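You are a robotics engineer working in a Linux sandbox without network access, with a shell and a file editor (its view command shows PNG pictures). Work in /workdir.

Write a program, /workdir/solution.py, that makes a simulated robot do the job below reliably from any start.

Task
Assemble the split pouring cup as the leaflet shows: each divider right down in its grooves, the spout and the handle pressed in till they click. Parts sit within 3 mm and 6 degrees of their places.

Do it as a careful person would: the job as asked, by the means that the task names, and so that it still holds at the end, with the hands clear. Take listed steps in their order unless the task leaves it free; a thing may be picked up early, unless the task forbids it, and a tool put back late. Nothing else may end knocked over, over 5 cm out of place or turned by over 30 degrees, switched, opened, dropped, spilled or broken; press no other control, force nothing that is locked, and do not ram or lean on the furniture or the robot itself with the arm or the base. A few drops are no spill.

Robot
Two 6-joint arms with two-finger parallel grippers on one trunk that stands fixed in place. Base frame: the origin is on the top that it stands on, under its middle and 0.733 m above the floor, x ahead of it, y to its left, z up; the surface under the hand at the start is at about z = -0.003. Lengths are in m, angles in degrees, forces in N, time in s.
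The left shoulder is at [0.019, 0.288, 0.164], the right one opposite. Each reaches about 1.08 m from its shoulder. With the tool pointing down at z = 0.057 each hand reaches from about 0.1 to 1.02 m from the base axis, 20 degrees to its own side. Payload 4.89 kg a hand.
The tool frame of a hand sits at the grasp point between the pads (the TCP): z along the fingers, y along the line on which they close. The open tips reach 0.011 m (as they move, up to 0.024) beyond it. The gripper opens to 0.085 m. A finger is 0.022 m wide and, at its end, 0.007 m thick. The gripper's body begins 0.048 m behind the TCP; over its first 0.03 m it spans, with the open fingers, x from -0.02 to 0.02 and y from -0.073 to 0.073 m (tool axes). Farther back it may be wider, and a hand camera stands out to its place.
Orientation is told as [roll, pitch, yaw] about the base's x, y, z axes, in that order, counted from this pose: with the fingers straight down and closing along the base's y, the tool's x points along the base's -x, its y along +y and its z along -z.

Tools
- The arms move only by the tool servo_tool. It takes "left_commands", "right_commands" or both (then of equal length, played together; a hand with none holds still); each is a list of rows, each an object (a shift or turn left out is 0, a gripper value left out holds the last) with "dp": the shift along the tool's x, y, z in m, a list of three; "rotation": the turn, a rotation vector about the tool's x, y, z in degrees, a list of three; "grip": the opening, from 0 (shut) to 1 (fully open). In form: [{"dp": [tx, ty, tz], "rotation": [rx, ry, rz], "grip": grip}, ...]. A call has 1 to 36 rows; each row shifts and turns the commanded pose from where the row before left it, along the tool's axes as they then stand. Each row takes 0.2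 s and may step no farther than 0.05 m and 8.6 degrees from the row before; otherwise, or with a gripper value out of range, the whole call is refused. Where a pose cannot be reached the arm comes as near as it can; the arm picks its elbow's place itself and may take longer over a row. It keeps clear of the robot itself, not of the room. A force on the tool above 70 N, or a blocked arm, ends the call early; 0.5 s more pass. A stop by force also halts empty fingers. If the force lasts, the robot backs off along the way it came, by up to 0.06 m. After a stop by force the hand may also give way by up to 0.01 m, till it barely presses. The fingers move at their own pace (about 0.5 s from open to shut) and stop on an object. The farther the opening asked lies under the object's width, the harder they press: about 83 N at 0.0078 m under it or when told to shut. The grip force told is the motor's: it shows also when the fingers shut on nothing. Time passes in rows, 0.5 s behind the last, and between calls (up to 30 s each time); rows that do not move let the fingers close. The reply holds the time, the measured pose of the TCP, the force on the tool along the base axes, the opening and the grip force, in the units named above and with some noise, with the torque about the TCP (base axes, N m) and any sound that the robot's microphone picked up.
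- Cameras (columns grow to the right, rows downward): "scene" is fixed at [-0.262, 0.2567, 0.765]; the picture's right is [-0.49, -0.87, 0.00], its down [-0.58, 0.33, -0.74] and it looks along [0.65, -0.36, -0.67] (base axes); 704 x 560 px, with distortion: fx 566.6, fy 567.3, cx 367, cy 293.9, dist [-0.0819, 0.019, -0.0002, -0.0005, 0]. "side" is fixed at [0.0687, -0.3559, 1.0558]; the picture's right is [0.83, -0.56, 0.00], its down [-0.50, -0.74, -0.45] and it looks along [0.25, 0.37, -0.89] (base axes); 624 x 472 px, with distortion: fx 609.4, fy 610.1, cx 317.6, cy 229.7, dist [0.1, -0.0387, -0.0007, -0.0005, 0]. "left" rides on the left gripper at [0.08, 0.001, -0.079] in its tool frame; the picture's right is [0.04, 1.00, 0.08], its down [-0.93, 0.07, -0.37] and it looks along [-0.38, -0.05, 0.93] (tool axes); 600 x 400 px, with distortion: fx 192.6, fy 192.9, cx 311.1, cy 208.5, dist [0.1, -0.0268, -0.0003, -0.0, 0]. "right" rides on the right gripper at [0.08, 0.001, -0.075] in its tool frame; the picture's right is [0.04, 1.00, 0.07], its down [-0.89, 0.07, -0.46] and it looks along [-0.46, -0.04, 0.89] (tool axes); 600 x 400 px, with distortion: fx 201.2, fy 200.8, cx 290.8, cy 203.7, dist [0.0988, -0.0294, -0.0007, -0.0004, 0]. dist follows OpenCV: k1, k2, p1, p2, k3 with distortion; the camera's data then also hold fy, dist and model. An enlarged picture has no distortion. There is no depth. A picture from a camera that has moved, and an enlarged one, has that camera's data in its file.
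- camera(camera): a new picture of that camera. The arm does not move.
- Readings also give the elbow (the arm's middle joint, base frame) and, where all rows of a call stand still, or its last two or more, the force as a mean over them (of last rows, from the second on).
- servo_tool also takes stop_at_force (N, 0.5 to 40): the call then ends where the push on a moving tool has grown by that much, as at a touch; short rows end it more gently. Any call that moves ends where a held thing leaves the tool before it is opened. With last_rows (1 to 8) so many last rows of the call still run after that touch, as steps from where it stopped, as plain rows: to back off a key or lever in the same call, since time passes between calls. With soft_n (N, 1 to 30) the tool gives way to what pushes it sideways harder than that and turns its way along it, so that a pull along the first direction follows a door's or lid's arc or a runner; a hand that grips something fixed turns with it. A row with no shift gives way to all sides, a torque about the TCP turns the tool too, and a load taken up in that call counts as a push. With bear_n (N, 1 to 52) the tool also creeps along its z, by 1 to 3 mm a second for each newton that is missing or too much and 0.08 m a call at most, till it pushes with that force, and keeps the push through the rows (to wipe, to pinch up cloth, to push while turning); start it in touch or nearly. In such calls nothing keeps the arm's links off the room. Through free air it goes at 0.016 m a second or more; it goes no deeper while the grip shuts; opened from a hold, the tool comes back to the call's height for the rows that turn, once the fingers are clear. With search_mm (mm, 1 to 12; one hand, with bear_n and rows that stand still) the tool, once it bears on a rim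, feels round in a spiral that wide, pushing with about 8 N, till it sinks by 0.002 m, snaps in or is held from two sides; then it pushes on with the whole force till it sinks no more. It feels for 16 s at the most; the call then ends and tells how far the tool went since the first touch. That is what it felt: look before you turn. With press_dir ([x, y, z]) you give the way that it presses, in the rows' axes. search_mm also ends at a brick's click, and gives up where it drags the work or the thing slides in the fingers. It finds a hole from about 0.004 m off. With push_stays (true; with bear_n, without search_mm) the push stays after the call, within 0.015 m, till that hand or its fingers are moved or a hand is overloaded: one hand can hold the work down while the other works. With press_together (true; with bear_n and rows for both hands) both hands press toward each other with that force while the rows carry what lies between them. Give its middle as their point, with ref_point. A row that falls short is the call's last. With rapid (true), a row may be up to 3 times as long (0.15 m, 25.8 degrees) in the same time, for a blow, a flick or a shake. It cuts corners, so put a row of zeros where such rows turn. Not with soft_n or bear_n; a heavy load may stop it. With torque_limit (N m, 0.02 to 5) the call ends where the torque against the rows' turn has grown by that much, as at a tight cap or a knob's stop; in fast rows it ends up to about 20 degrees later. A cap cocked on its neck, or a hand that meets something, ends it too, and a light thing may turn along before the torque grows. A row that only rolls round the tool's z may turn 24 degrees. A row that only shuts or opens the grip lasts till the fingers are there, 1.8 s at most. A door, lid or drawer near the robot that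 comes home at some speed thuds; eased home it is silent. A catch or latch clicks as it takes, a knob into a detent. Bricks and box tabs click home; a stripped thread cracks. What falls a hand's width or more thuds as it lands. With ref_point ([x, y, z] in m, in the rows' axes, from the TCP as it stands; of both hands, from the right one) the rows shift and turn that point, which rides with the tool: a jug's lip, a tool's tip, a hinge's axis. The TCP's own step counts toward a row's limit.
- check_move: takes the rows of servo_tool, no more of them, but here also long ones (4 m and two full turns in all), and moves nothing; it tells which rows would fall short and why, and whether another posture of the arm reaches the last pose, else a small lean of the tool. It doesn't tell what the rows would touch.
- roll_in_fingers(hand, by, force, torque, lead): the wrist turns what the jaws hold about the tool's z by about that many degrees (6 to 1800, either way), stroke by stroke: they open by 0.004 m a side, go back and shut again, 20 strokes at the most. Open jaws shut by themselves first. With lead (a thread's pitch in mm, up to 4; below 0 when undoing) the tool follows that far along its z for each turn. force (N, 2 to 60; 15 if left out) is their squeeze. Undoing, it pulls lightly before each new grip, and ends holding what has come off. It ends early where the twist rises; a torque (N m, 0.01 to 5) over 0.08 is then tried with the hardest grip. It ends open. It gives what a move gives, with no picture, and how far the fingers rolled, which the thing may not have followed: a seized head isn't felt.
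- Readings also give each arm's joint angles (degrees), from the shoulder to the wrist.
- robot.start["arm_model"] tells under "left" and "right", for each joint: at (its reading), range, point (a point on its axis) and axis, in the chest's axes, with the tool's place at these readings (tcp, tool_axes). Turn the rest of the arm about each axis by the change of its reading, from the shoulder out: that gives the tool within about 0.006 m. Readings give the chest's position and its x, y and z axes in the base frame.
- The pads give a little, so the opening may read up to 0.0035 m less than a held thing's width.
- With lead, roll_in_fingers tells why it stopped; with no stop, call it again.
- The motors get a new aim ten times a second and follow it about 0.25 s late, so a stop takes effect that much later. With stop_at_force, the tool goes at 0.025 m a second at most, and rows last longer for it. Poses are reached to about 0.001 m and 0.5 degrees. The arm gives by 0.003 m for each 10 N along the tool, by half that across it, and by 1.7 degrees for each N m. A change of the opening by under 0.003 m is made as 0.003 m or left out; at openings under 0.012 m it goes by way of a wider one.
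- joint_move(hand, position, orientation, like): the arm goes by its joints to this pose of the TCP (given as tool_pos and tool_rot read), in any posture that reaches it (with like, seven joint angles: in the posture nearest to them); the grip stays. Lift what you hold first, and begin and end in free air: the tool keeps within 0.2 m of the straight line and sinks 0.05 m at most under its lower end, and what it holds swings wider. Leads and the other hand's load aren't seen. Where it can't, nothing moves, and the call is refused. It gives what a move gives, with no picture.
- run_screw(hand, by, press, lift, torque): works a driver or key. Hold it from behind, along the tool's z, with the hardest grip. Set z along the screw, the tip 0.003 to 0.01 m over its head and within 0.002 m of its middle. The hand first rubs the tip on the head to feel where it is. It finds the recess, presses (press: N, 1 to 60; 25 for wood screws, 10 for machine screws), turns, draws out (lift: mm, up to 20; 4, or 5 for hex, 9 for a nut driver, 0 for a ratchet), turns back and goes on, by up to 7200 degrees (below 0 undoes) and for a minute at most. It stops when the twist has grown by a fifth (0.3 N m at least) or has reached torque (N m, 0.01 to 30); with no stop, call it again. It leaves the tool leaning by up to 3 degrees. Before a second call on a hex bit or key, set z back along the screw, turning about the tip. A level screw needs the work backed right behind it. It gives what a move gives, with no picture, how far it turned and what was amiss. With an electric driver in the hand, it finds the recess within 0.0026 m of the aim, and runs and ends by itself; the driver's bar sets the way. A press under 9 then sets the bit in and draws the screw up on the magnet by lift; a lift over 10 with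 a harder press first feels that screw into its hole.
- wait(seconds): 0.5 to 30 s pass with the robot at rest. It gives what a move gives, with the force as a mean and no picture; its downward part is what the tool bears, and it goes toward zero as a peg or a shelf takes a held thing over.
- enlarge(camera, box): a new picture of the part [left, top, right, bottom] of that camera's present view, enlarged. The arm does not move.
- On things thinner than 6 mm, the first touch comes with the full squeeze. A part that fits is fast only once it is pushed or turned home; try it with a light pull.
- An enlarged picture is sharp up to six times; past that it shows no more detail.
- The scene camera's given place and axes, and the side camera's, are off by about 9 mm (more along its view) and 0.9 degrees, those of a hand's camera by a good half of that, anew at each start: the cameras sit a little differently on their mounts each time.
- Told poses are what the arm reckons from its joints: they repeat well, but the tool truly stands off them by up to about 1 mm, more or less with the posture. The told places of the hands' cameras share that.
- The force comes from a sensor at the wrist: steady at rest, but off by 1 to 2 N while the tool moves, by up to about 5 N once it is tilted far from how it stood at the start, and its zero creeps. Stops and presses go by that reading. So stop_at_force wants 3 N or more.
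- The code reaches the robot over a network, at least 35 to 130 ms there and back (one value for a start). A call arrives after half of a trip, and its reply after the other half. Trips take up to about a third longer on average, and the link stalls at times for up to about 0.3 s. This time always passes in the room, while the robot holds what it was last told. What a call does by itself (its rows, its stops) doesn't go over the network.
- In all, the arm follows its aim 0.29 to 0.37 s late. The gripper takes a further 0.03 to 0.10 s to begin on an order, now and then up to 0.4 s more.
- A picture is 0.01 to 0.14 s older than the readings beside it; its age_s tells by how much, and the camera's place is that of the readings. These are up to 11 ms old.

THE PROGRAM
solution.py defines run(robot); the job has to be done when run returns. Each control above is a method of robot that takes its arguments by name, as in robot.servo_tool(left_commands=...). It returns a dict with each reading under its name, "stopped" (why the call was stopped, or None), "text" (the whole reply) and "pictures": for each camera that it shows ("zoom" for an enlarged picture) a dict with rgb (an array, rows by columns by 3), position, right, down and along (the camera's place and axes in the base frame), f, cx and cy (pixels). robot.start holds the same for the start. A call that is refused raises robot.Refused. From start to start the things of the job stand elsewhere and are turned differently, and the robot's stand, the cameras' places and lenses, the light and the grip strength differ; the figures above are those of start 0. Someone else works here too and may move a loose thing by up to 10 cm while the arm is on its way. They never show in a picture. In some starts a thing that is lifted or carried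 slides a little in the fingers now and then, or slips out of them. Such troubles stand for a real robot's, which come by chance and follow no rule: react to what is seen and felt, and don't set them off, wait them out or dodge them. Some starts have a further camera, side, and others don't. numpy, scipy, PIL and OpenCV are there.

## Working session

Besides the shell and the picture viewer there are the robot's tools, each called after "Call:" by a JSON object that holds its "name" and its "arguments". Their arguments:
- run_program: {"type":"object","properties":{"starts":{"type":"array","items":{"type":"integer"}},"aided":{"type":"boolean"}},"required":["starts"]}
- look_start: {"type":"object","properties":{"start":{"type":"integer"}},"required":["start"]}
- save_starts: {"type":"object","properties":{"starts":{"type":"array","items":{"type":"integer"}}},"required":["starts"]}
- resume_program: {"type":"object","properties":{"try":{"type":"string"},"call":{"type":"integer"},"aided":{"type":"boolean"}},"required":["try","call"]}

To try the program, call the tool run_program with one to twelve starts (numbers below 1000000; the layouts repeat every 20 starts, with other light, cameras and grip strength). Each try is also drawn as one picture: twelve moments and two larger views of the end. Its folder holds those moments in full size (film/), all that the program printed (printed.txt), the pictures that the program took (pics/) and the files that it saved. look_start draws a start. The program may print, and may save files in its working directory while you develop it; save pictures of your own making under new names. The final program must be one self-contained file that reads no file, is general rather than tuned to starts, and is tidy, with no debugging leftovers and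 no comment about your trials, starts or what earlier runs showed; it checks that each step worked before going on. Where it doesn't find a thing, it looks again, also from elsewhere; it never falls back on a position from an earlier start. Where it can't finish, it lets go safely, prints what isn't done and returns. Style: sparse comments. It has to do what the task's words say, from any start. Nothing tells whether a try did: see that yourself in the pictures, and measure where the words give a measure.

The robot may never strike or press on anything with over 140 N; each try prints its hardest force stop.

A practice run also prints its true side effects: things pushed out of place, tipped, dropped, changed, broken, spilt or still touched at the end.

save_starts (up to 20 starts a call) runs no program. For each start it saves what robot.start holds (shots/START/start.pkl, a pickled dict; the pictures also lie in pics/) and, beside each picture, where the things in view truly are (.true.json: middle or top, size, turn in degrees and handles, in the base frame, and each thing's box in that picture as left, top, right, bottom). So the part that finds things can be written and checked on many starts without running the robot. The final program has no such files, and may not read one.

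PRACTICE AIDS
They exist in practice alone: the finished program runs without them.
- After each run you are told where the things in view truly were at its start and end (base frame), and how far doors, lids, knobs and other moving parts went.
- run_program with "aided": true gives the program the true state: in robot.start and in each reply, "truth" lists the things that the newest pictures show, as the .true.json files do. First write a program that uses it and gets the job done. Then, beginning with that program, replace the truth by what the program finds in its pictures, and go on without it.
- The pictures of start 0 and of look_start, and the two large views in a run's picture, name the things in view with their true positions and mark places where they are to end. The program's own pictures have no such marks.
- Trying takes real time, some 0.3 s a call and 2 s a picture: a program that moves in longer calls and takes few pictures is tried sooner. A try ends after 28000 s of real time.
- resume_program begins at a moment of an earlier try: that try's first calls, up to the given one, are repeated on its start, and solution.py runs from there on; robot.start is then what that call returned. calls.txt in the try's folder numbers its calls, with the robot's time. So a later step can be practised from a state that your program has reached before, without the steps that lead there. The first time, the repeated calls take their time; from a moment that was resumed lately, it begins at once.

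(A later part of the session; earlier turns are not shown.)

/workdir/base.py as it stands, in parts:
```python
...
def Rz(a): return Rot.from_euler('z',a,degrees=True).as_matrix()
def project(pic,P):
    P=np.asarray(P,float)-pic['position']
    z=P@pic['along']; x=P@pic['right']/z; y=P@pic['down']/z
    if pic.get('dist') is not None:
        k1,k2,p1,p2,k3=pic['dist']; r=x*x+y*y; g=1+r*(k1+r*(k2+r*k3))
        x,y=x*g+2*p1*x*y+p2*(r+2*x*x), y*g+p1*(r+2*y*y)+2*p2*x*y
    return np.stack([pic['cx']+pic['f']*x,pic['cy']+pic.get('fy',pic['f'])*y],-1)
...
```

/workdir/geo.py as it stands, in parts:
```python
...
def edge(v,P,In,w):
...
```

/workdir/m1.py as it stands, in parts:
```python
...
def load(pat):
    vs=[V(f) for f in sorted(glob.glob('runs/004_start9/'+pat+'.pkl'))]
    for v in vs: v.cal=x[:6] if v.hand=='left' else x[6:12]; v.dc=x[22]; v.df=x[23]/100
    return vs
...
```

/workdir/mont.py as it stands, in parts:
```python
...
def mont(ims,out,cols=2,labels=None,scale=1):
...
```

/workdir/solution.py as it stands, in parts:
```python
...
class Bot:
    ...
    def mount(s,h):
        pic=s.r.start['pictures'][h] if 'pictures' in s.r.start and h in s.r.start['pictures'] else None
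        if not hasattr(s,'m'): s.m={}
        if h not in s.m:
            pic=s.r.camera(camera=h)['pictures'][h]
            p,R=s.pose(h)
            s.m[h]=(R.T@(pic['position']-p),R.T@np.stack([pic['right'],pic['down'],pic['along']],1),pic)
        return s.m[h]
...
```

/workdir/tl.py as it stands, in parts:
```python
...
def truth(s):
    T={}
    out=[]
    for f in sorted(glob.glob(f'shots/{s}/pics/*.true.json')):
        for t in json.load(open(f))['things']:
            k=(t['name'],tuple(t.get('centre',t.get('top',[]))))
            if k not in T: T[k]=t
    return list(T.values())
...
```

```bash
cd /workdir && head -18 runs/006_start9/printed.txt; cat > lf.py <<'E'
import pickle,numpy as np,cv2,sys
from base import *; from tl import truth; from mont import mont
out=[];lab=[]
for s in map(int,sys.argv[1:]):
    d=pickle.load(open(f'shots/{s}/start.pkl','rb')); t=[t for t in truth(s) if 'leaflet' in t['name']][0]
    B=Rz(t['yaw']+90); c=np.array(t['centre'])
    u,v=np.meshgrid(np.linspace(0.23,-0.23,360),np.linspace(0.18,-0.18,280))
    P=c+u[...,None]*B[:,1]+v[...,None]*(B@[0.574,0,0.819])
    p=d['pictures'].get('side',d['pictures']['scene']); uv=project(p,P).astype(np.float32)
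    out.append(cv2.remap(p['rgb'][:,:,::-1],uv[...,0],uv[...,1],cv2.INTER_CUBIC)); lab.append(str(s))
mont(out,'v/a.png',5,lab)
E
python3 lf.py $(seq 0 19)
```

```text
 [380. 150. 360.] err [-0.3  0.5  0.8] [ 0.  -0.1  0. ] 1.9
go [380.   0. 300.] err [-0.1 -0.2  0.1] [ 0.02 -0.1  -0.1 ] 4.8
wait [380.   0. 300.] err [ 0.2  0.2 -0.2] [ 0.02 -0.1  -0.1 ] 5.9
wait [380.   0. 300.] err [ 0.2  0.2 -0.3] [ 0.02 -0.1  -0.1 ] 8.5
zero [380.   0. 300.] err [ 0.2  0.2 -0.2] [ 0.02 -0.1  -0.1 ] 9.4
zero [380.   0. 300.] err [ 0.2  0.2 -0.3] [ 0.02 -0.1  -0.1 ] 10.3
x+ [380.3   0.  300. ] err [-0.1  0.2 -0.3] [ 0.02 -0.1  -0.1 ] 11.2
x+ [380.6   0.  300. ] err [-0.4  0.2 -0.2] [ 0.02 -0.1  -0.1 ] 12.1
x+ [380.9   0.  300. ] err [ 0.2  0.5 -0.5] [ 0.02 -0.1  -0.1 ] 13.0
x+ [381.2   0.  300. ] err [-0.1  0.5 -0.5] [ 0.02 -0.1  -0.1 ] 13.9
x+ [381.5   0.  300. ] err [-0.4  0.5 -0.5] [ 0.02 -0.1  -0.1 ] 14.8
x- [381.2   0.  300. ] err [-0.1  0.5 -0.5] [ 0.02 -0.1  -0.1 ] 15.7
x- [380.9   0.  300. ] err [ 0.2  0.5 -0.5] [ 0.02 -0.1  -0.1 ] 16.6
x- [380.6   0.  300. ] err [ 0.5  0.5 -0.5] [ 0.02 -0.1  -0.1 ] 17.4
x- [380.3   0.  300. ] err [-0.2  0.1 -0.4] [ 0.02 -0.1  -0.1 ] 18.3
x- [380.   0. 300.] err [ 0.2  0.1 -0.4] [ 0.02 -0.1  -0.1 ] 19.2
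z- [380.   0. 297.] err [-0.1  0.1 -0.6] [ 0.02 -0.1  -0.1 ] 20.1
z- [380.   0. 294.] err [ 0.   0.2 -0.5] [ 0.02 -0.1  -0.1 ] 21.0
```

View /workdir/v/a.png

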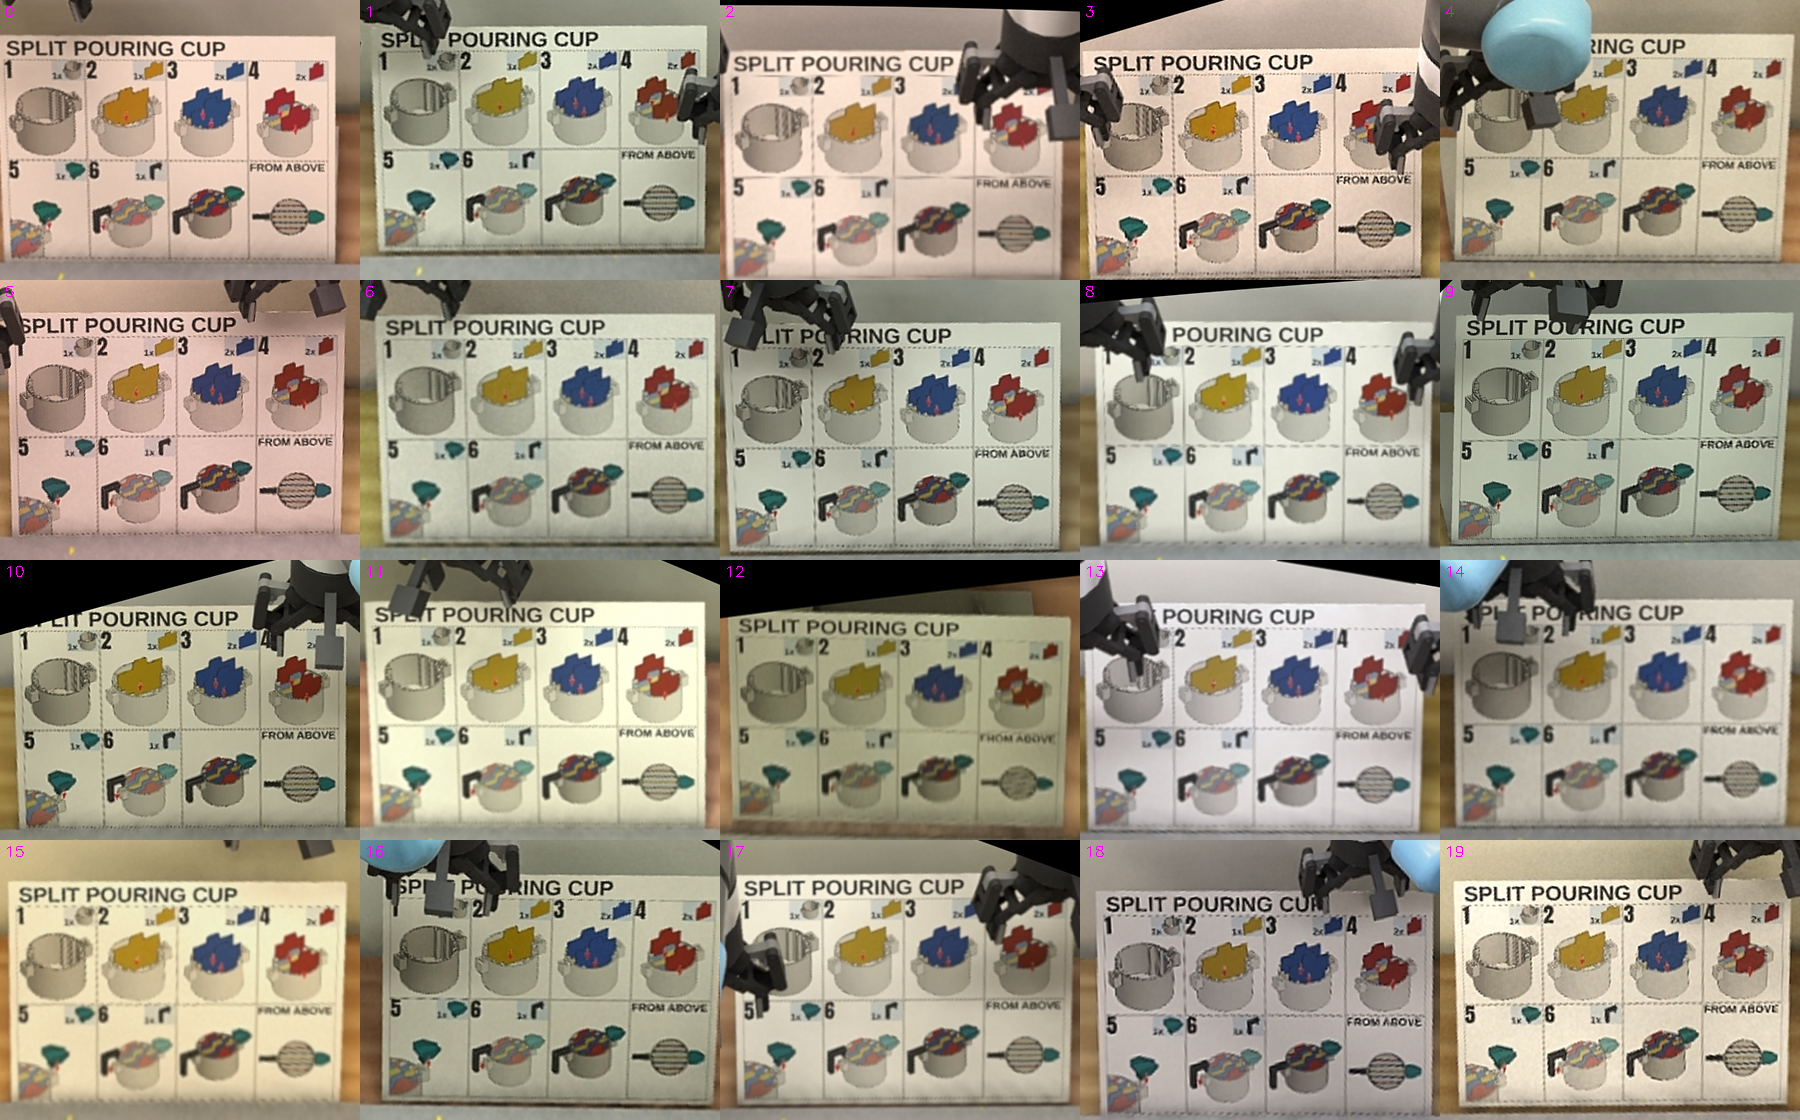

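```bash
cd /workdir && mkdir -p src && cat > src/p1_base.py <<'E'
"""Assembles the split pouring cup.

Lengths are in mm and angles in degrees. A pose is a 4 x 4 matrix, in the base frame unless named otherwise.
"""
import itertools

import cv2
import numpy as np
from numpy.linalg import inv, norm
from scipy.ndimage import map_coordinates
from scipy.optimize import least_squares
from scipy.spatial.transform import Rotation

X, Y, Z = np.eye(3)
DOWN = np.diag([-1.0, 1.0, -1.0, 1.0])


class Trouble(Exception):
    """A step didn't work."""


# ---------------------------------------------------------------- poses

def pose(at=(0, 0, 0), turn=(0, 0, 0)):
    result = np.eye(4)
    result[:3, :3] = cv2.Rodrigues(np.radians(np.asarray(turn, float)))[0]
    result[:3, 3] = at
    return result


def place(frame, points):
    return np.asarray(points, float) @ frame[:3, :3].T + frame[:3, 3]


def moved_to(frame, point):
    return pose(point - frame[:3, 3]) @ frame


def turn_of(frame):
    return Rotation.from_matrix(frame[:3, :3]).as_rotvec(degrees=True)


def unit(vectors):
    return vectors / np.maximum(norm(vectors, axis=-1, keepdims=True), 1e-9)


def heading(vector):
    return np.degrees(np.arctan2(vector[1], vector[0]))


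def toward(yaw):
    yaw = np.radians(yaw)
    return np.stack([np.cos(yaw), np.sin(yaw), 0 * yaw], -1)


def angle_between(a, b):
    return np.degrees(np.arccos(np.clip(unit(a) @ unit(b), -1, 1)))


def wrap(angle):
    return (angle + 180) % 360 - 180


def tool_pose(at, yaw, pitch=0):
    return pose(at, yaw * Z) @ pose(turn=pitch * Y) @ DOWN


E
cat > src/p2_shapes.py <<'E'
# ---------------------------------------------------------------- shapes
# A shape is a list of convex pieces at nominal size; the kit's scale is measured on the cup.
# The cup's frame lies in the middle of its rim, with y toward the handle's socket.

RIM_OUT, RIM_IN, CUP_HEIGHT, CUP_DEPTH = 50.25, 47.45, 76.0, 72.2
SOCKET_DROP, SOCKET_END, SOCKET_HOLE, SPOUT_SOCKET, HANDLE_SOCKET = 3.6, 66.0, 58.15, 12.35, 10.4
GROOVE_PITCH, DIVIDER_HEIGHT = 15.7, 90.3
BOARD_THICKNESS = 15.0


def box(xs, ys, zs):
    return np.array(list(itertools.product(xs, ys, zs)), float)


def loft(*levels):
    """The hull of centred rectangles, each given as (half length, half width, height)."""
    return np.vstack([box((-x, x), (-y, y), (z,)) for x, y, z in levels])


def rounded_box(xs, ys, zs, cut):
    spans = np.array([xs, ys, zs], float)
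    return np.vstack([box(*(spans + np.outer(1 - axis, (cut, -cut)))) for axis in (X, Y, Z)])


def divider_shape(width, k=(72.2, 90.3, 15.1, 13.2, 10.8, 1.2, 3.0, 3.3)):
    half = width / 2
    return [loft((half - k[6], 0.5, 0), (half, k[5], k[7]), (half, k[5], k[0])),
            loft((k[2], k[5], k[0] - 1), (k[3], k[5], k[1] - 2.8), (k[4], k[5], k[1]))]


def peg(half, t=2.9, n=18.5):
    return loft((t - 1.3, half - 1.3, -n), (t, half, 2.5 - n), (t, half, 1))


def spout_shape(k=(-6.5, 10.5, 33, 19.05, 7.7, 3.5, 17.5, 7, 3, 7.5, 2.9, 18.5)):
    rear, knee, nose = (k[0], k[3], k[6]), (k[1], k[3], k[6]), (k[2], k[4], k[7])
    floor = np.vstack([box((x,), (-y, y), (0, k[5])) for x, y, _ in (rear, knee, nose)])
    walls = [np.vstack([box((x,), (side * y, side * (y - k[8])), (1, z)) for x, y, z in ends])
             for side in (-1, 1) for ends in ((rear, knee), (knee, nose))]
    return [peg(*k[9:12]), floor] + walls


def handle_shape(k=(-5.3, 28.3, 40.3, 7.55, 12, -55.3, 1.3, 5.5, 2.9, 18.5)):
    return [peg(*k[7:10]), rounded_box((k[0], k[2]), (-k[3], k[3]), (0, k[4]), k[6]),
            rounded_box((k[1], k[2]), (-k[3], k[3]), (k[5], k[4]), k[6])]


def tip_reach(opening):
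    """How far the finger tips stand beyond the TCP."""
    return np.interp(opening, (0, 15, 38, 50, 65, 75, 85), (24, 24, 23, 21.5, 18.3, 15.2, 11))


def gripper_shape(opening):
    gap, tip = opening / 2, tip_reach(opening)
    pieces = []
    for side in (-1, 1):
        pad = box((-11, 11), (gap, gap + 7.5), (tip - 38, tip))
        back = box((-7.5, 7.5), (gap + 7, gap + 14), (tip - 38, tip - 7))
        link = np.vstack([box((-14, 14), (gap, gap + 17), (tip - 38,)),
                          box((-20, 20), (gap, gap + 36), (tip - 54,)),
                          box((-20, 20), (gap / 2, 52 + gap / 2), (-60,))])
        pieces += [piece * (1, side, 1) for piece in (pad, back, link)]
    return pieces


def placed(frame, shape):
    return [place(frame, piece) for piece in shape]


def cup_edges():
    """Points on the outline of the cup's bright top faces, and the way into the face from each."""
    ring = toward(np.arange(0, 360, 3.0))
    free = ring[np.abs(ring[:, 0]) > 0.28]
    points, inward = [RIM_OUT * free, RIM_IN * ring], [-free, ring]
    for side, half in ((-1, SPOUT_SOCKET), (1, HANDLE_SOCKET)):
        along = side * np.linspace(53, SOCKET_END - 1, 10)
        for xs, ys, way in ((np.linspace(1 - half, half - 1, 10), (side * SOCKET_END,), -side * Y),
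                            ((half,), along, -X), ((-half,), along, X)):
            points.append(box(xs, ys, (-SOCKET_DROP,)))
            inward.append(np.tile(way, (10, 1)))
    return np.vstack(points), np.vstack(inward)


CUP_POINTS, CUP_INWARD = cup_edges()


E
cat > src/p3_view.py <<'E'
# ---------------------------------------------------------------- pictures

def camera_pose(picture):
    frame = pose(1000 * np.asarray(picture["position"]))
    axes = np.stack([picture["right"], picture["down"], picture["along"]], 1)
    frame[:3, :3] = Rotation.from_matrix(axes).as_matrix()
    return frame


def sample(image, pixels):
    return map_coordinates(image, [pixels[..., 1], pixels[..., 0]], order=1, cval=np.nan)


class View:
    """An enlarged picture of a hand camera."""

    def __init__(self, picture, hand):
        self.hand = hand
        self.told = camera_pose(picture)
        self.f = picture["f"]
        self.centre = np.array([picture["cx"], picture["cy"]]) - 0.5
        self.rgb = cv2.GaussianBlur(np.asarray(picture["rgb"], np.float32), (0, 0), 0.8)
        self.size = np.array(self.rgb.shape[1::-1])
        self.grey = self.rgb.mean(2)
        self.tints = {}

    @property
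    def pose(self):
        return pose(self.hand.offset) @ self.told @ self.hand.camera_error

    def project(self, points):
        local = place(inv(self.pose), points)
        return self.f * local[..., :2] / np.maximum(local[..., 2:], 5) + self.centre

    def pixel_size(self, points):
        return place(inv(self.pose), points)[..., 2] / self.f

    def at_height(self, pixels, z):
        frame = self.pose
        flat = (np.asarray(pixels, float) - self.centre) / self.f
        rays = flat @ frame[:3, :2].T + frame[:3, 2]
        return frame[:3, 3] + rays * (z - frame[2, 3]) / np.minimum(rays[..., 2:], -0.05)


def peaks(scores, steps):
    """For each row: where it peaks, to a fraction of a step, and how high (0 if it has no peak)."""
    scores = np.nan_to_num(scores)
    rows, best = np.arange(len(scores)), scores[:, 1:-1].argmax(1) + 1
    before, top, after = (scores[rows, best + i] for i in (-1, 0, 1))
    fraction = np.clip((after - before) / np.maximum(2 * top - before - after, 1e-9) / 2, -0.5, 0.5)
    return steps[best] + fraction * (steps[1] - steps[0]), np.where(top >= np.maximum(before, after), top, 0)


class Edges:
    """Points of a model, matched with the edges that one view shows for them."""

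    def __init__(self, view, points, pixels, normals, found):
        self.view, self.sought = view, len(found)
        self.points, self.pixels, self.normals = points[found], pixels[found], normals[found]

    def gaps(self, frame, scale=1.0):
        points = place(frame, scale * self.points)
        return ((self.view.project(points) - self.pixels) * self.normals).sum(1) * self.view.pixel_size(points)

    def share(self, frame, scale=1.0):
        """The share of the sought points that lie on an edge."""
        return (np.abs(self.gaps(frame, scale)) < 0.6).sum() / max(self.sought, 20)


def soften(gaps, width):
    """Residuals whose squares add up to a loss that shrugs off outliers."""
    return np.sign(gaps) * width * np.sqrt(np.log1p((gaps / width) ** 2))


def draw(image, pixel_sets):
    for pixels in pixel_sets:
        corners = np.clip(8 * pixels, -30000, 30000).astype(np.int32)
        cv2.fillConvexPoly(image, cv2.convexHull(corners), 1, shift=3)
    return image


def cover(view, pieces, margin=4):
    """The mask of what these pieces may hide."""
    mask = draw(np.zeros(view.grey.shape, np.uint8), [view.project(piece) for piece in pieces])
    return cv2.dilate(mask, np.ones((2 * margin + 1,) * 2, np.uint8)).astype(np.float32)


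# ---------------------------------------------------------------- seeing the cup

def find_ring(view, middle, reach, step):
    """The best thin bright ring of about the rim's size, level with middle: (score up to 1, centre, radius)."""
    kernel_half = int(60 / step)
    half = int(reach / step) + kernel_half
    xs, ys = np.meshgrid(*[np.arange(-half, half + 1) * step] * 2)
    pixels = view.project(middle + np.stack([xs, ys, 0 * xs], -1)).astype(np.float32)
    flat = cv2.remap(np.log(view.rgb.min(2) + 30), pixels, None, cv2.INTER_LINEAR, borderMode=cv2.BORDER_REPLICATE)
    ridge = cv2.GaussianBlur(flat, (0, 0), 0.6 / step) - cv2.GaussianBlur(flat, (0, 0), 2.5 / step)
    ridge = np.clip(ridge / 0.04, -1, 1)
    inner = slice(half - kernel_half, half + kernel_half + 1)
    distance = np.hypot(xs, ys)[inner, inner]
    rings = []
    for radius in np.arange(41, 59, step / 2):
        kernel = (np.abs(distance - radius) < 0.9).astype(np.float32)
        _, score, _, at = cv2.minMaxLoc(cv2.matchTemplate(ridge, kernel / kernel.sum(), cv2.TM_CCORR))
        rings.append((score, middle + np.append(np.array(at) - half + kernel_half, 0) * step, radius))
    return max(rings, key=lambda ring: ring[0])


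def cup_normals(view, frame, scale):
    pixels = view.project(place(frame, scale * CUP_POINTS))
    along, inward = (view.project(place(frame, scale * CUP_POINTS + 0.1 * way)) - pixels
                     for way in (np.cross(CUP_INWARD, Z), CUP_INWARD))
    normals = unit(along[:, ::-1] * (1, -1))
    return pixels, normals * np.sign((normals * inward).sum(1, keepdims=True))


def match_cup(view, frame, scale, reach, hidden=None):
    pixels, normals = cup_normals(view, frame, scale)
    reach = max(reach / view.pixel_size(frame[:3, 3]), 1.5)
    steps = np.arange(-reach - 1, reach + 1.01, 0.5)
    profiles = sample(view.grey, pixels[:, None] + steps[:, None] * normals[:, None])
    offsets, strength = peaks(profiles[:, 2:] - profiles[:, :-2], steps[1:-1])
    seen = np.isfinite(profiles).all(1)
    if hidden is not None:
        seen &= sample(hidden, pixels) == 0
    pixels = pixels + offsets[:, None] * normals
    return Edges(view, CUP_POINTS[seen], pixels[seen], normals[seen], strength[seen] > 2.5)


def find_cup_yaw(views, rings):
    """The turn at which the outlines of the two unlike sockets fit best."""
    sockets = CUP_POINTS[:, 2] < 0

    def contrast(yaw):
        total = 0
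        for view, (_, centre, radius) in zip(views, rings):
            inside, outside = (sample(view.grey, view.project(place(
                pose(centre, yaw * Z), radius / (RIM_OUT + RIM_IN) * 2 * (CUP_POINTS + way * CUP_INWARD)[sockets])))
                for way in (0.9, -0.9))
            total += np.nansum(np.clip(inside - outside, -12, 12))
        return total

    return max(np.arange(-180, 180, 0.5), key=contrast)


def fit_cup(views, frame, scale, reaches, masks=None):
    """Shifts and turns the upright cup onto its edges: (pose, the matched edges of each view)."""
    for reach in reaches:
        matches = [match_cup(view, frame, scale, reach, mask)
                   for view, mask in zip(views, masks or [None] * len(views))]

        def residuals(x):
            trial = frame @ pose(x[:3], x[3] * Z)
            return np.concatenate([soften(m.gaps(trial, scale), reach / 5) for m in matches] + [0.05 * x])

        x = least_squares(residuals, np.zeros(4), max_nfev=20).x
        frame = frame @ pose(x[:3], x[3] * Z)
    return frame, matches


def calibrate(hands, views, rings):
    """Fits the cup together with the errors of both hands and their cameras: (pose, scale, share of edges met)."""
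    yaw = find_cup_yaw(views, rings)
    matches = [fit_cup([view], pose(centre, yaw * Z), 2 * radius / (RIM_OUT + RIM_IN), (1.5, 0.8))[1][0]
               for view, (_, centre, radius) in zip(views, rings)]

    def unpack(x):
        for hand, error in zip(hands, (x[:6], x[6:12])):
            hand.camera_error, hand.offset = pose(error[:3], error[3:]), hand.side * x[12:15]
        return pose(x[15:18], x[18] * Z), x[19] / 100

    def residuals(x):
        frame, scale = unpack(x)
        spread = np.array([5, 5, 5, 0.5, 0.5, 0.5] * 2 + [0.5] * 3)
        return np.concatenate([soften(m.gaps(frame, scale), 0.3) for m in matches] + [x[:15] / spread])

    x = np.concatenate([np.zeros(15), np.mean([ring[1] for ring in rings], 0), [yaw, 100]])
    x = least_squares(lambda x: np.concatenate([m.gaps(*unpack(x)) for m in matches] + [x[:15] / 5]), x).x
    for _ in range(2):
        x = least_squares(residuals, x, max_nfev=30).x
        frame, scale = unpack(x)
        matches = [match_cup(view, frame, scale, 0.8) for view in views]
    return frame, scale, np.mean([m.share(frame, scale) for m in matches])


E
cat > src/p5_robot.py <<'E'
# ---------------------------------------------------------------- the robot

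class Hand:
    def __init__(self, rig, name, side):
        self.rig, self.name, self.side = rig, name, side
        self.offset, self.camera_error = np.zeros(3), np.eye(4)
        self.lens = rig.robot.camera(camera=name)["pictures"][name]
        self.mount = inv(self.told) @ camera_pose(self.lens)
        self.aim = self.told

    def reading(self, what):
        return np.array(self.rig.readings[f"{self.name}_{what}"], float)

    @property
    def told(self):
        frame = pose(1000 * self.reading("tool_pos"))
        frame[:3, :3] = Rotation.from_euler("xyz", self.reading("tool_rot"), degrees=True).as_matrix()
        return frame @ DOWN

    @property
    def pose(self):
        return pose(self.offset) @ self.told

    @property
    def opening(self):
        return 1000 * float(self.reading("gripper_width"))

    @property
    def force(self):
        return self.reading("force")

    @property
    def fingers(self):
        return placed(self.pose, gripper_shape(self.opening))

    def yaw_and_lean(self, frame):
        """Splits a tool pose into a yaw within the wrist's range and the lean that follows it."""
        upright = frame @ DOWN
        yaw = heading((upright[0, 0] + upright[1, 1], upright[1, 0] - upright[0, 1]))
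        yaw = wrap(yaw + 40 * self.side) - 40 * self.side
        return yaw, turn_of(pose(turn=-yaw * Z) @ upright)

    def route(self, goals, step):
        """The told poses, one a row, that lead through the goals."""
        route = [self.aim]
        for goal in goals:
            start, goal = route[-1], pose(-self.offset) @ goal
            (yaw0, lean0), (yaw1, lean1) = self.yaw_and_lean(start), self.yaw_and_lean(goal)
            way = goal[:3, 3] - start[:3, 3]
            for count in itertools.count(int(max(norm(way) / step, abs(yaw1 - yaw0) / 8.4)) + 1):
                leg = [pose(start[:3, 3] + t * way, (yaw0 + t * (yaw1 - yaw0)) * Z)
                       @ pose(turn=lean0 + t * (lean1 - lean0)) @ DOWN for t in np.linspace(0, 1, count + 1)]
                if all(norm(turn_of(inv(a) @ b)) < 8.5 for a, b in zip(leg, leg[1:])):
                    break
            route += leg[1:]
        return route

    def move(self, *goals, **options):
        return self.rig.move({self: goals}, **options)

    def settle(self, goal):
        """Goes to the goal and works off what the arm falls short of it."""
        self.move(goal, step=15)
        for _ in range(3):
            error = inv(self.aim) @ self.told
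            if norm(error[:3, 3]) < 0.7 and norm(turn_of(error)) < 0.3:
                return
            self.aim = self.aim @ pose(0.7 * error[:3, 3], 0.7 * turn_of(error))
            self.move(goal)

    def grip(self, opening):
        self.rig.servo(**{f"{self.name}_commands": [{"grip": float(np.clip(opening / 85, 0, 1))}, {}, {}]})

    def looking_from(self, point, yaw, pitch=0):
        """The tool pose that puts the camera at this point."""
        frame = tool_pose(point, yaw, pitch)
        return frame @ pose(-self.mount[:3, 3])

    def look(self, points=None, margin=0):
        """An enlarged view of the points with a margin round them, or the camera's whole view."""
        size = np.array(np.shape(self.lens["rgb"])[1::-1])
        low, high = np.zeros(2), size
        if points is not None:
            local = place(inv(self.pose @ self.mount @ self.camera_error), points)
            local = np.vstack([local + margin * way for way in (X, -X, Y, -Y)])
            flat = np.clip(local[:, :2] / np.maximum(local[:, 2:], 20), -1.6, 1.6)
            square = np.minimum((flat ** 2).sum(1, keepdims=True), 3)
            k1, k2 = self.lens.get("dist", (0, 0))[:2]
            pixels = self.lens["f"] * flat * (1 + k1 * square + k2 * square ** 2) + (self.lens["cx"], self.lens["cy"])
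            low = np.clip(pixels.min(0), 0, size - 60)
            high = np.clip(pixels.max(0), low + 60, size)
        reply = self.rig.robot.enlarge(camera=self.name, box=[int(v) for v in (*low, *high)])
        return View(reply["pictures"]["zoom"], self)


def rows_along(route):
    steps = [inv(a) @ b for a, b in zip(route, route[1:])]
    return [{"dp": (step[:3, 3] / 1000).tolist(), "rotation": turn_of(step).tolist()} for step in steps]


class Rig:
    def __init__(self, robot):
        self.robot, self.readings = robot, robot.wait(seconds=0.5)
        self.hands = Hand(self, "left", 1), Hand(self, "right", -1)

    def other(self, hand):
        return self.hands[hand is self.hands[0]]

    def servo(self, **arguments):
        self.readings = self.robot.servo_tool(**arguments)
        return self.readings["stopped"]

    def move(self, goals, step=45, opening=None, touch=None):
        """Takes each hand through its goals. With touch it feels its way, and tells whether it met that force."""
        routes = {hand: hand.route(way, step) for hand, way in goals.items()}
        count = max(len(route) for route in routes.values()) + 1
        routes = {hand: route + route[-1:] * (count - len(route)) for hand, route in routes.items()}
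        for first in range(0, count - 1, 36):
            arguments = {"stop_at_force": touch} if touch else {}
            for hand, route in routes.items():
                leg = route[first:first + 37]
                arguments[f"{hand.name}_commands"] = rows = rows_along(leg)
                if opening is not None:
                    rows[0]["grip"] = float(np.clip(opening / 85, 0, 1))
            stopped = self.servo(**arguments)
            astray = False
            for hand, route in routes.items():
                hand.aim = route[first:first + 37][-1]
                error = inv(hand.aim) @ hand.told
                astray |= not touch and (norm(error[:3, 3]) > 6 or norm(turn_of(error)) > 3)
            if stopped or astray:
                for hand in routes:
                    hand.aim = hand.told
                if touch and "force" in stopped:
                    return True
                raise Trouble(stopped or "an arm fell short of its aim")
        return False


E
cat > src/p6_job.py <<'E'
# ---------------------------------------------------------------- the job

class Job:
    def __init__(self, robot):
        self.rig = Rig(robot)
        self.hands = self.rig.hands
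        self.cup, self.scale, self.yaw = None, 1.0, 0.0

    def rest_pose(self, hand, middle):
        return tool_pose((380, middle[1] / 2 + hand.side * 330, 330), 0)

    def spot_cup(self):
        """Looks down on the table, from one place after another, for the cup's rim."""
        self.rig.move({hand: [pose(max(345 - hand.pose[2, 3], 0) * Z) @ hand.pose] for hand in self.hands}, opening=85)
        for x, y in ((340, 170), (280, 260), (390, 200)):
            self.rig.move({hand: [hand.looking_from((x, hand.side * y, 435), 0, 15)] for hand in self.hands})
            rings = []
            for hand in self.hands:
                middle = np.array([x, hand.side * (y - 110), BOARD_THICKNESS + CUP_HEIGHT])
                rings.append(find_ring(hand.look([middle], 200), middle, 200, 1.0))
            rings.sort(key=lambda ring: -ring[0])
            log('rings', rings)
            yield from (centre for score, centre, _ in rings if score > 0.5)

    def survey_cup(self):
        """Views the cup from all sides with both hands, which also calibrates their cameras."""
        for middle in self.spot_cup():
            views, rings = [], []
            for hand in self.hands:
                other = self.rig.other(hand)
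                other.move(self.rest_pose(other, middle))
                for yaw, pitch, back, height in ((0, 22, 10, 200), (60, 0, 60, 150), (0, -22, 110, 125),
                                                 (-90, 0, 80, 160), (-140, -25, 180, 170)):
                    yaw *= hand.side
                    hand.move(hand.looking_from(middle - back * toward(yaw) + height * Z, yaw, pitch))
                    view = hand.look(middle + 70 * toward(np.arange(0, 360, 30)), 12 if views else 25)
                    ring = find_ring(view, middle, 30, 0.5)
                    log('ring', ring)
                    if ring[0] > 0.55:
                        middle = middle if views else ring[1]
                        views.append(view)
                        rings.append(ring)
            if all(sum(view.hand is hand for view in views) >= 4 for hand in self.hands):
                self.cup, self.scale, share = calibrate(self.hands, views, rings)
                self.yaw = wrap(2 * heading(self.cup[:3, 0])) / 2
                log('cup', self.cup[:3, 3], heading(self.cup[:3, 0]), self.scale, share, self.hands[0].offset)
                if share > 0.55:
                    return
        raise Trouble("the cup wasn't found")


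E
cat > src/dev.py <<'E'
import pickle as _pickle, time as _time
np.set_printoptions(precision=2, suppress=True, linewidth=200, legacy='1.25')
_clock = [0]
def log(*a):
    print(f'[{_clock[0]}]', *[round(float(x), 3) if isinstance(x, (float, np.floating)) else x for x in a])
class Recorder:
    def __init__(self, robot):
        self.robot, self.start, self.Refused = robot, robot.start, robot.Refused
        self.file = open('record.pkl', 'wb'); self.dump('start', {}, dict(robot.start, pictures={}))
    def dump(self, name, kw, reply):
        reply = dict(reply, pictures={c: dict(p, rgb=cv2.imencode('.png', p['rgb'])[1]) for c, p in reply.get('pictures', {}).items()})
        _pickle.dump((name, kw, reply), self.file); self.file.flush()
    def __getattr__(self, name):
        def call(**kw):
            reply = getattr(self.robot, name)(**kw); _clock[0] += 1
            self.dump(name, kw, reply)
            extra = [l for l in reply['text'].split('\n') if not l.startswith(('left', 'right', 'chest', 'time_s')) and 'cx and cy' not in l and 'in reach' not in l and 'as much as was asked' not in l and 'mean' not in l]
            if extra: log('   >>', reply.get('time_s'), extra)
            return reply
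        return call
E
cat > ex5.py <<'E'
def run(robot):
    T=robot.start['truth']
    job=Job(Recorder(robot)); job.survey_cup(); rig=job.rig; c=job.cup[:3,3]; B=pose(c,job.yaw*Z)
    print([ (t['centre'],t['yaw'],t['size'],t['foot_top_z']) for t in T if t['name']=='split pouring cup'])
    job.hands[1].move(job.rest_pose(job.hands[1],c))
    for x,y in((-20,140),(-60,330)):
        rig.move({h:[h.looking_from(place(B,(x,h.side*y,300)),job.yaw,15)] for h in job.hands})
        for h in job.hands: h.look()
    for names in (('wide divider','medium divider'),('cup spout','cup handle'),('narrow divider','narrow divider')):
        P={}
        for h,n in zip(job.hands[::-1],names):
            P[h]=max([1000*np.array(t['centre']) for t in T if t['name']==n],key=lambda p:p[1]*h.side)
        for dy in(-75,75):
            rig.move({h:[h.looking_from(P[h]+B[:3,:3]@(-50,dy,185),job.yaw,0)] for h in job.hands})
            for h in job.hands: h.look([P[h]],70)
E
cat src/p1_base.py src/p2_shapes.py src/p3_view.py src/p5_robot.py src/p6_job.py src/dev.py ex5.py > solution.py
```

```text
(no output)
```

Call:
{"name": "run_program", "arguments": {"starts": [5,18], "aided": true}}

```text
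start 5: the program ran to its end; ended at 59 s after 54 calls; force stops 0; side effects: none; picture: runs/007_start5/film.png
truly, at the start (base frame, m): wide divider middle [0.278, -0.19, 0.055], turned -104.0 degrees; medium divider middle [0.373, 0.191, 0.055], turned -104.0 degrees; medium divider middle [0.262, -0.255, 0.055], turned -104.0 degrees; narrow divider middle [0.294, -0.124, 0.055], turned -104.0 degrees; narrow divider middle [0.389, 0.256, 0.055], turned -104.0 degrees; cup spout middle [0.184, -0.134, 0.043], turned -144.0 degrees; cup handle middle [0.268, 0.264, 0.047], turned -179.0 degrees; split cup leaflet middle [0.558, -0.021, 0.123], turned -104.0 degrees; split pouring cup middle [0.334, 0.034, 0.044], turned 166.0 degrees; split cup work board middle [0.306, 0.041, 0.03], turned -104.0 degrees
truly, at the end (base frame, m): wide divider middle [0.278, -0.19, 0.055], turned -104.0 degrees; medium divider middle [0.373, 0.191, 0.055], turned -104.0 degrees; medium divider middle [0.262, -0.255, 0.055], turned -104.0 degrees; narrow divider middle [0.294, -0.124, 0.055], turned -104.0 degrees; narrow divider middle [0.389, 0.256, 0.055], turned -104.0 degrees; cup spout middle [0.184, -0.134, 0.043], turned -144.0 degrees; cup handle middle [0.268, 0.264, 0.047], turned -179.0 degrees; split pouring cup middle [0.334, 0.034, 0.044], turned 166.0 degrees; split cup work board middle [0.306, 0.041, 0.03], turned -104.0 degrees; split cup leaflet middle [0.558, -0.021, 0.123], turned -104.0 degrees
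[2]    >> None ['taken']
[3]    >> None ['taken']
[7] rings [(0.9980713129043579, array([338.,  26.,  91.]), 48.5), (0.9968762397766113, array([336.,  39.,  91.]), 47.0)]
[10] ring (1.0, array([335.5,  33. ,  91. ]), 45.75)
[12] ring (1.0, array([333.5,  33. ,  91. ]), 45.0)
[14] ring (1.0, array([329.5,  34. ,  91. ]), 44.75)
[16] ring (0.9984445571899414, array([333.5,  37. ,  91. ]), 45.25)
[18] ring (1.0, array([338.5,  38.5,  91. ]), 46.25)
[21] ring (1.0, array([336.5,  29.5,  91. ]), 47.0)
[23] ring (0.9992168545722961, array([330.,  32.,  91.]), 46.75)
[25] ring (1.0, array([330. ,  29.5,  91. ]), 46.75)
[27] ring (0.9963421821594238, array([338.5,  33. ,  91. ]), 46.75)
[29] ring (1.0, array([340.5,  34. ,  91. ]), 47.0)
[29] cup [333.75  34.23  81.51] -13.664 1.006 0.972 [ 0.04 -0.08 -0.17]
[([0.334, 0.034, 0.044], 166.0, [0.101, 0.133, 0.077], [0.006, 0.082])]

start 18: the program ran to its end; ended at 61 s after 54 calls; force stops 0; side effects: none; picture: runs/007_start18/film.png
truly, at the start (base frame, m): wide divider middle [0.275, -0.186, 0.058], turned -104.0 degrees; medium divider middle [0.37, 0.195, 0.058], turned -104.0 degrees; medium divider middle [0.259, -0.251, 0.058], turned -104.0 degrees; narrow divider middle [0.291, -0.121, 0.058], turned -104.0 degrees; narrow divider middle [0.386, 0.26, 0.058], turned -104.0 degrees; cup spout middle [0.175, -0.12, 0.046], turned 36.0 degrees; cup handle middle [0.265, 0.268, 0.05], turned -179.0 degrees; split cup leaflet middle [0.555, -0.018, 0.126], turned -104.0 degrees; split pouring cup middle [0.331, 0.038, 0.047], turned 166.0 degrees; split cup work board middle [0.303, 0.045, 0.032], turned -104.0 degrees
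truly, at the end (base frame, m): wide divider middle [0.275, -0.186, 0.058], turned -104.0 degrees; medium divider middle [0.37, 0.195, 0.058], turned -104.0 degrees; medium divider middle [0.259, -0.251, 0.058], turned -104.0 degrees; narrow divider middle [0.291, -0.121, 0.058], turned -104.0 degrees; narrow divider middle [0.386, 0.26, 0.058], turned -104.0 degrees; cup spout middle [0.175, -0.12, 0.046], turned 36.0 degrees; cup handle middle [0.265, 0.268, 0.05], turned -179.0 degrees; split pouring cup middle [0.331, 0.038, 0.047], turned 166.0 degrees; split cup work board middle [0.303, 0.045, 0.032], turned -104.0 degrees; split cup leaflet middle [0.555, -0.018, 0.126], turned -104.0 degrees
[2]    >> None ['taken']
[3]    >> None ['taken']
[7] rings [(1.0, array([339.,  40.,  91.]), 47.5), (0.9988652467727661, array([338.,  36.,  91.]), 49.0)]
[10] ring (0.999782383441925, array([339.,  35.,  91.]), 46.5)
[12] ring (0.9997357130050659, array([336.5,  42. ,  91. ]), 46.75)
[14] ring (1.0, array([337.,  35.,  91.]), 48.0)
[16] ring (0.9998149275779724, array([328. ,  31.5,  91. ]), 47.0)
[18] ring (0.9999810457229614, array([324.,  35.,  91.]), 48.5)
[21] ring (1.0, array([337.5,  38. ,  91. ]), 48.0)
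[23] ring (1.0, array([333.5,  34.5,  91. ]), 48.5)
[25] ring (0.9995445013046265, array([334.5,  38.5,  91. ]), 49.0)
[27] ring (0.9883366227149963, array([331.,  42.,  91.]), 48.5)
[29] ring (1.0, array([328.5,  39.5,  91. ]), 49.25)
[29] cup [330.78  37.88  84.82] -13.891 1.006 0.968 [ 0.28  0.12 -0.28]
[([0.331, 0.038, 0.047], 166.0, [0.101, 0.133, 0.077], [0.008, 0.085])]
```

```bash
cd /workdir && python3 - <<'E'
s=open('src/dev.py').read()
s=s.replace("""    print(f'[{_clock[0]}]', *[round(float(x), 3) if isinstance(x, (float, np.floating)) else x for x in a])""","""    with open('log.txt', 'a') as f:
        print(f'[{_clock[0]}]', *[round(float(x), 3) if isinstance(x, (float, np.floating)) else x for x in a], file=f)""").replace("'time_s'))","'time_s', 'taken'))")
open('src/dev.py','w').write(s)
E
sed -i '/print(\[ (t/d' ex5.py; cat src/p1_base.py src/p2_shapes.py src/p3_view.py src/p5_robot.py src/p6_job.py src/dev.py ex5.py > solution.py; df -h /workdir | tail -1; du -sh runs/007_start5
```

```text
/dev/vda        252G  1.7G   80G   3% /
24M	runs/007_start5
```

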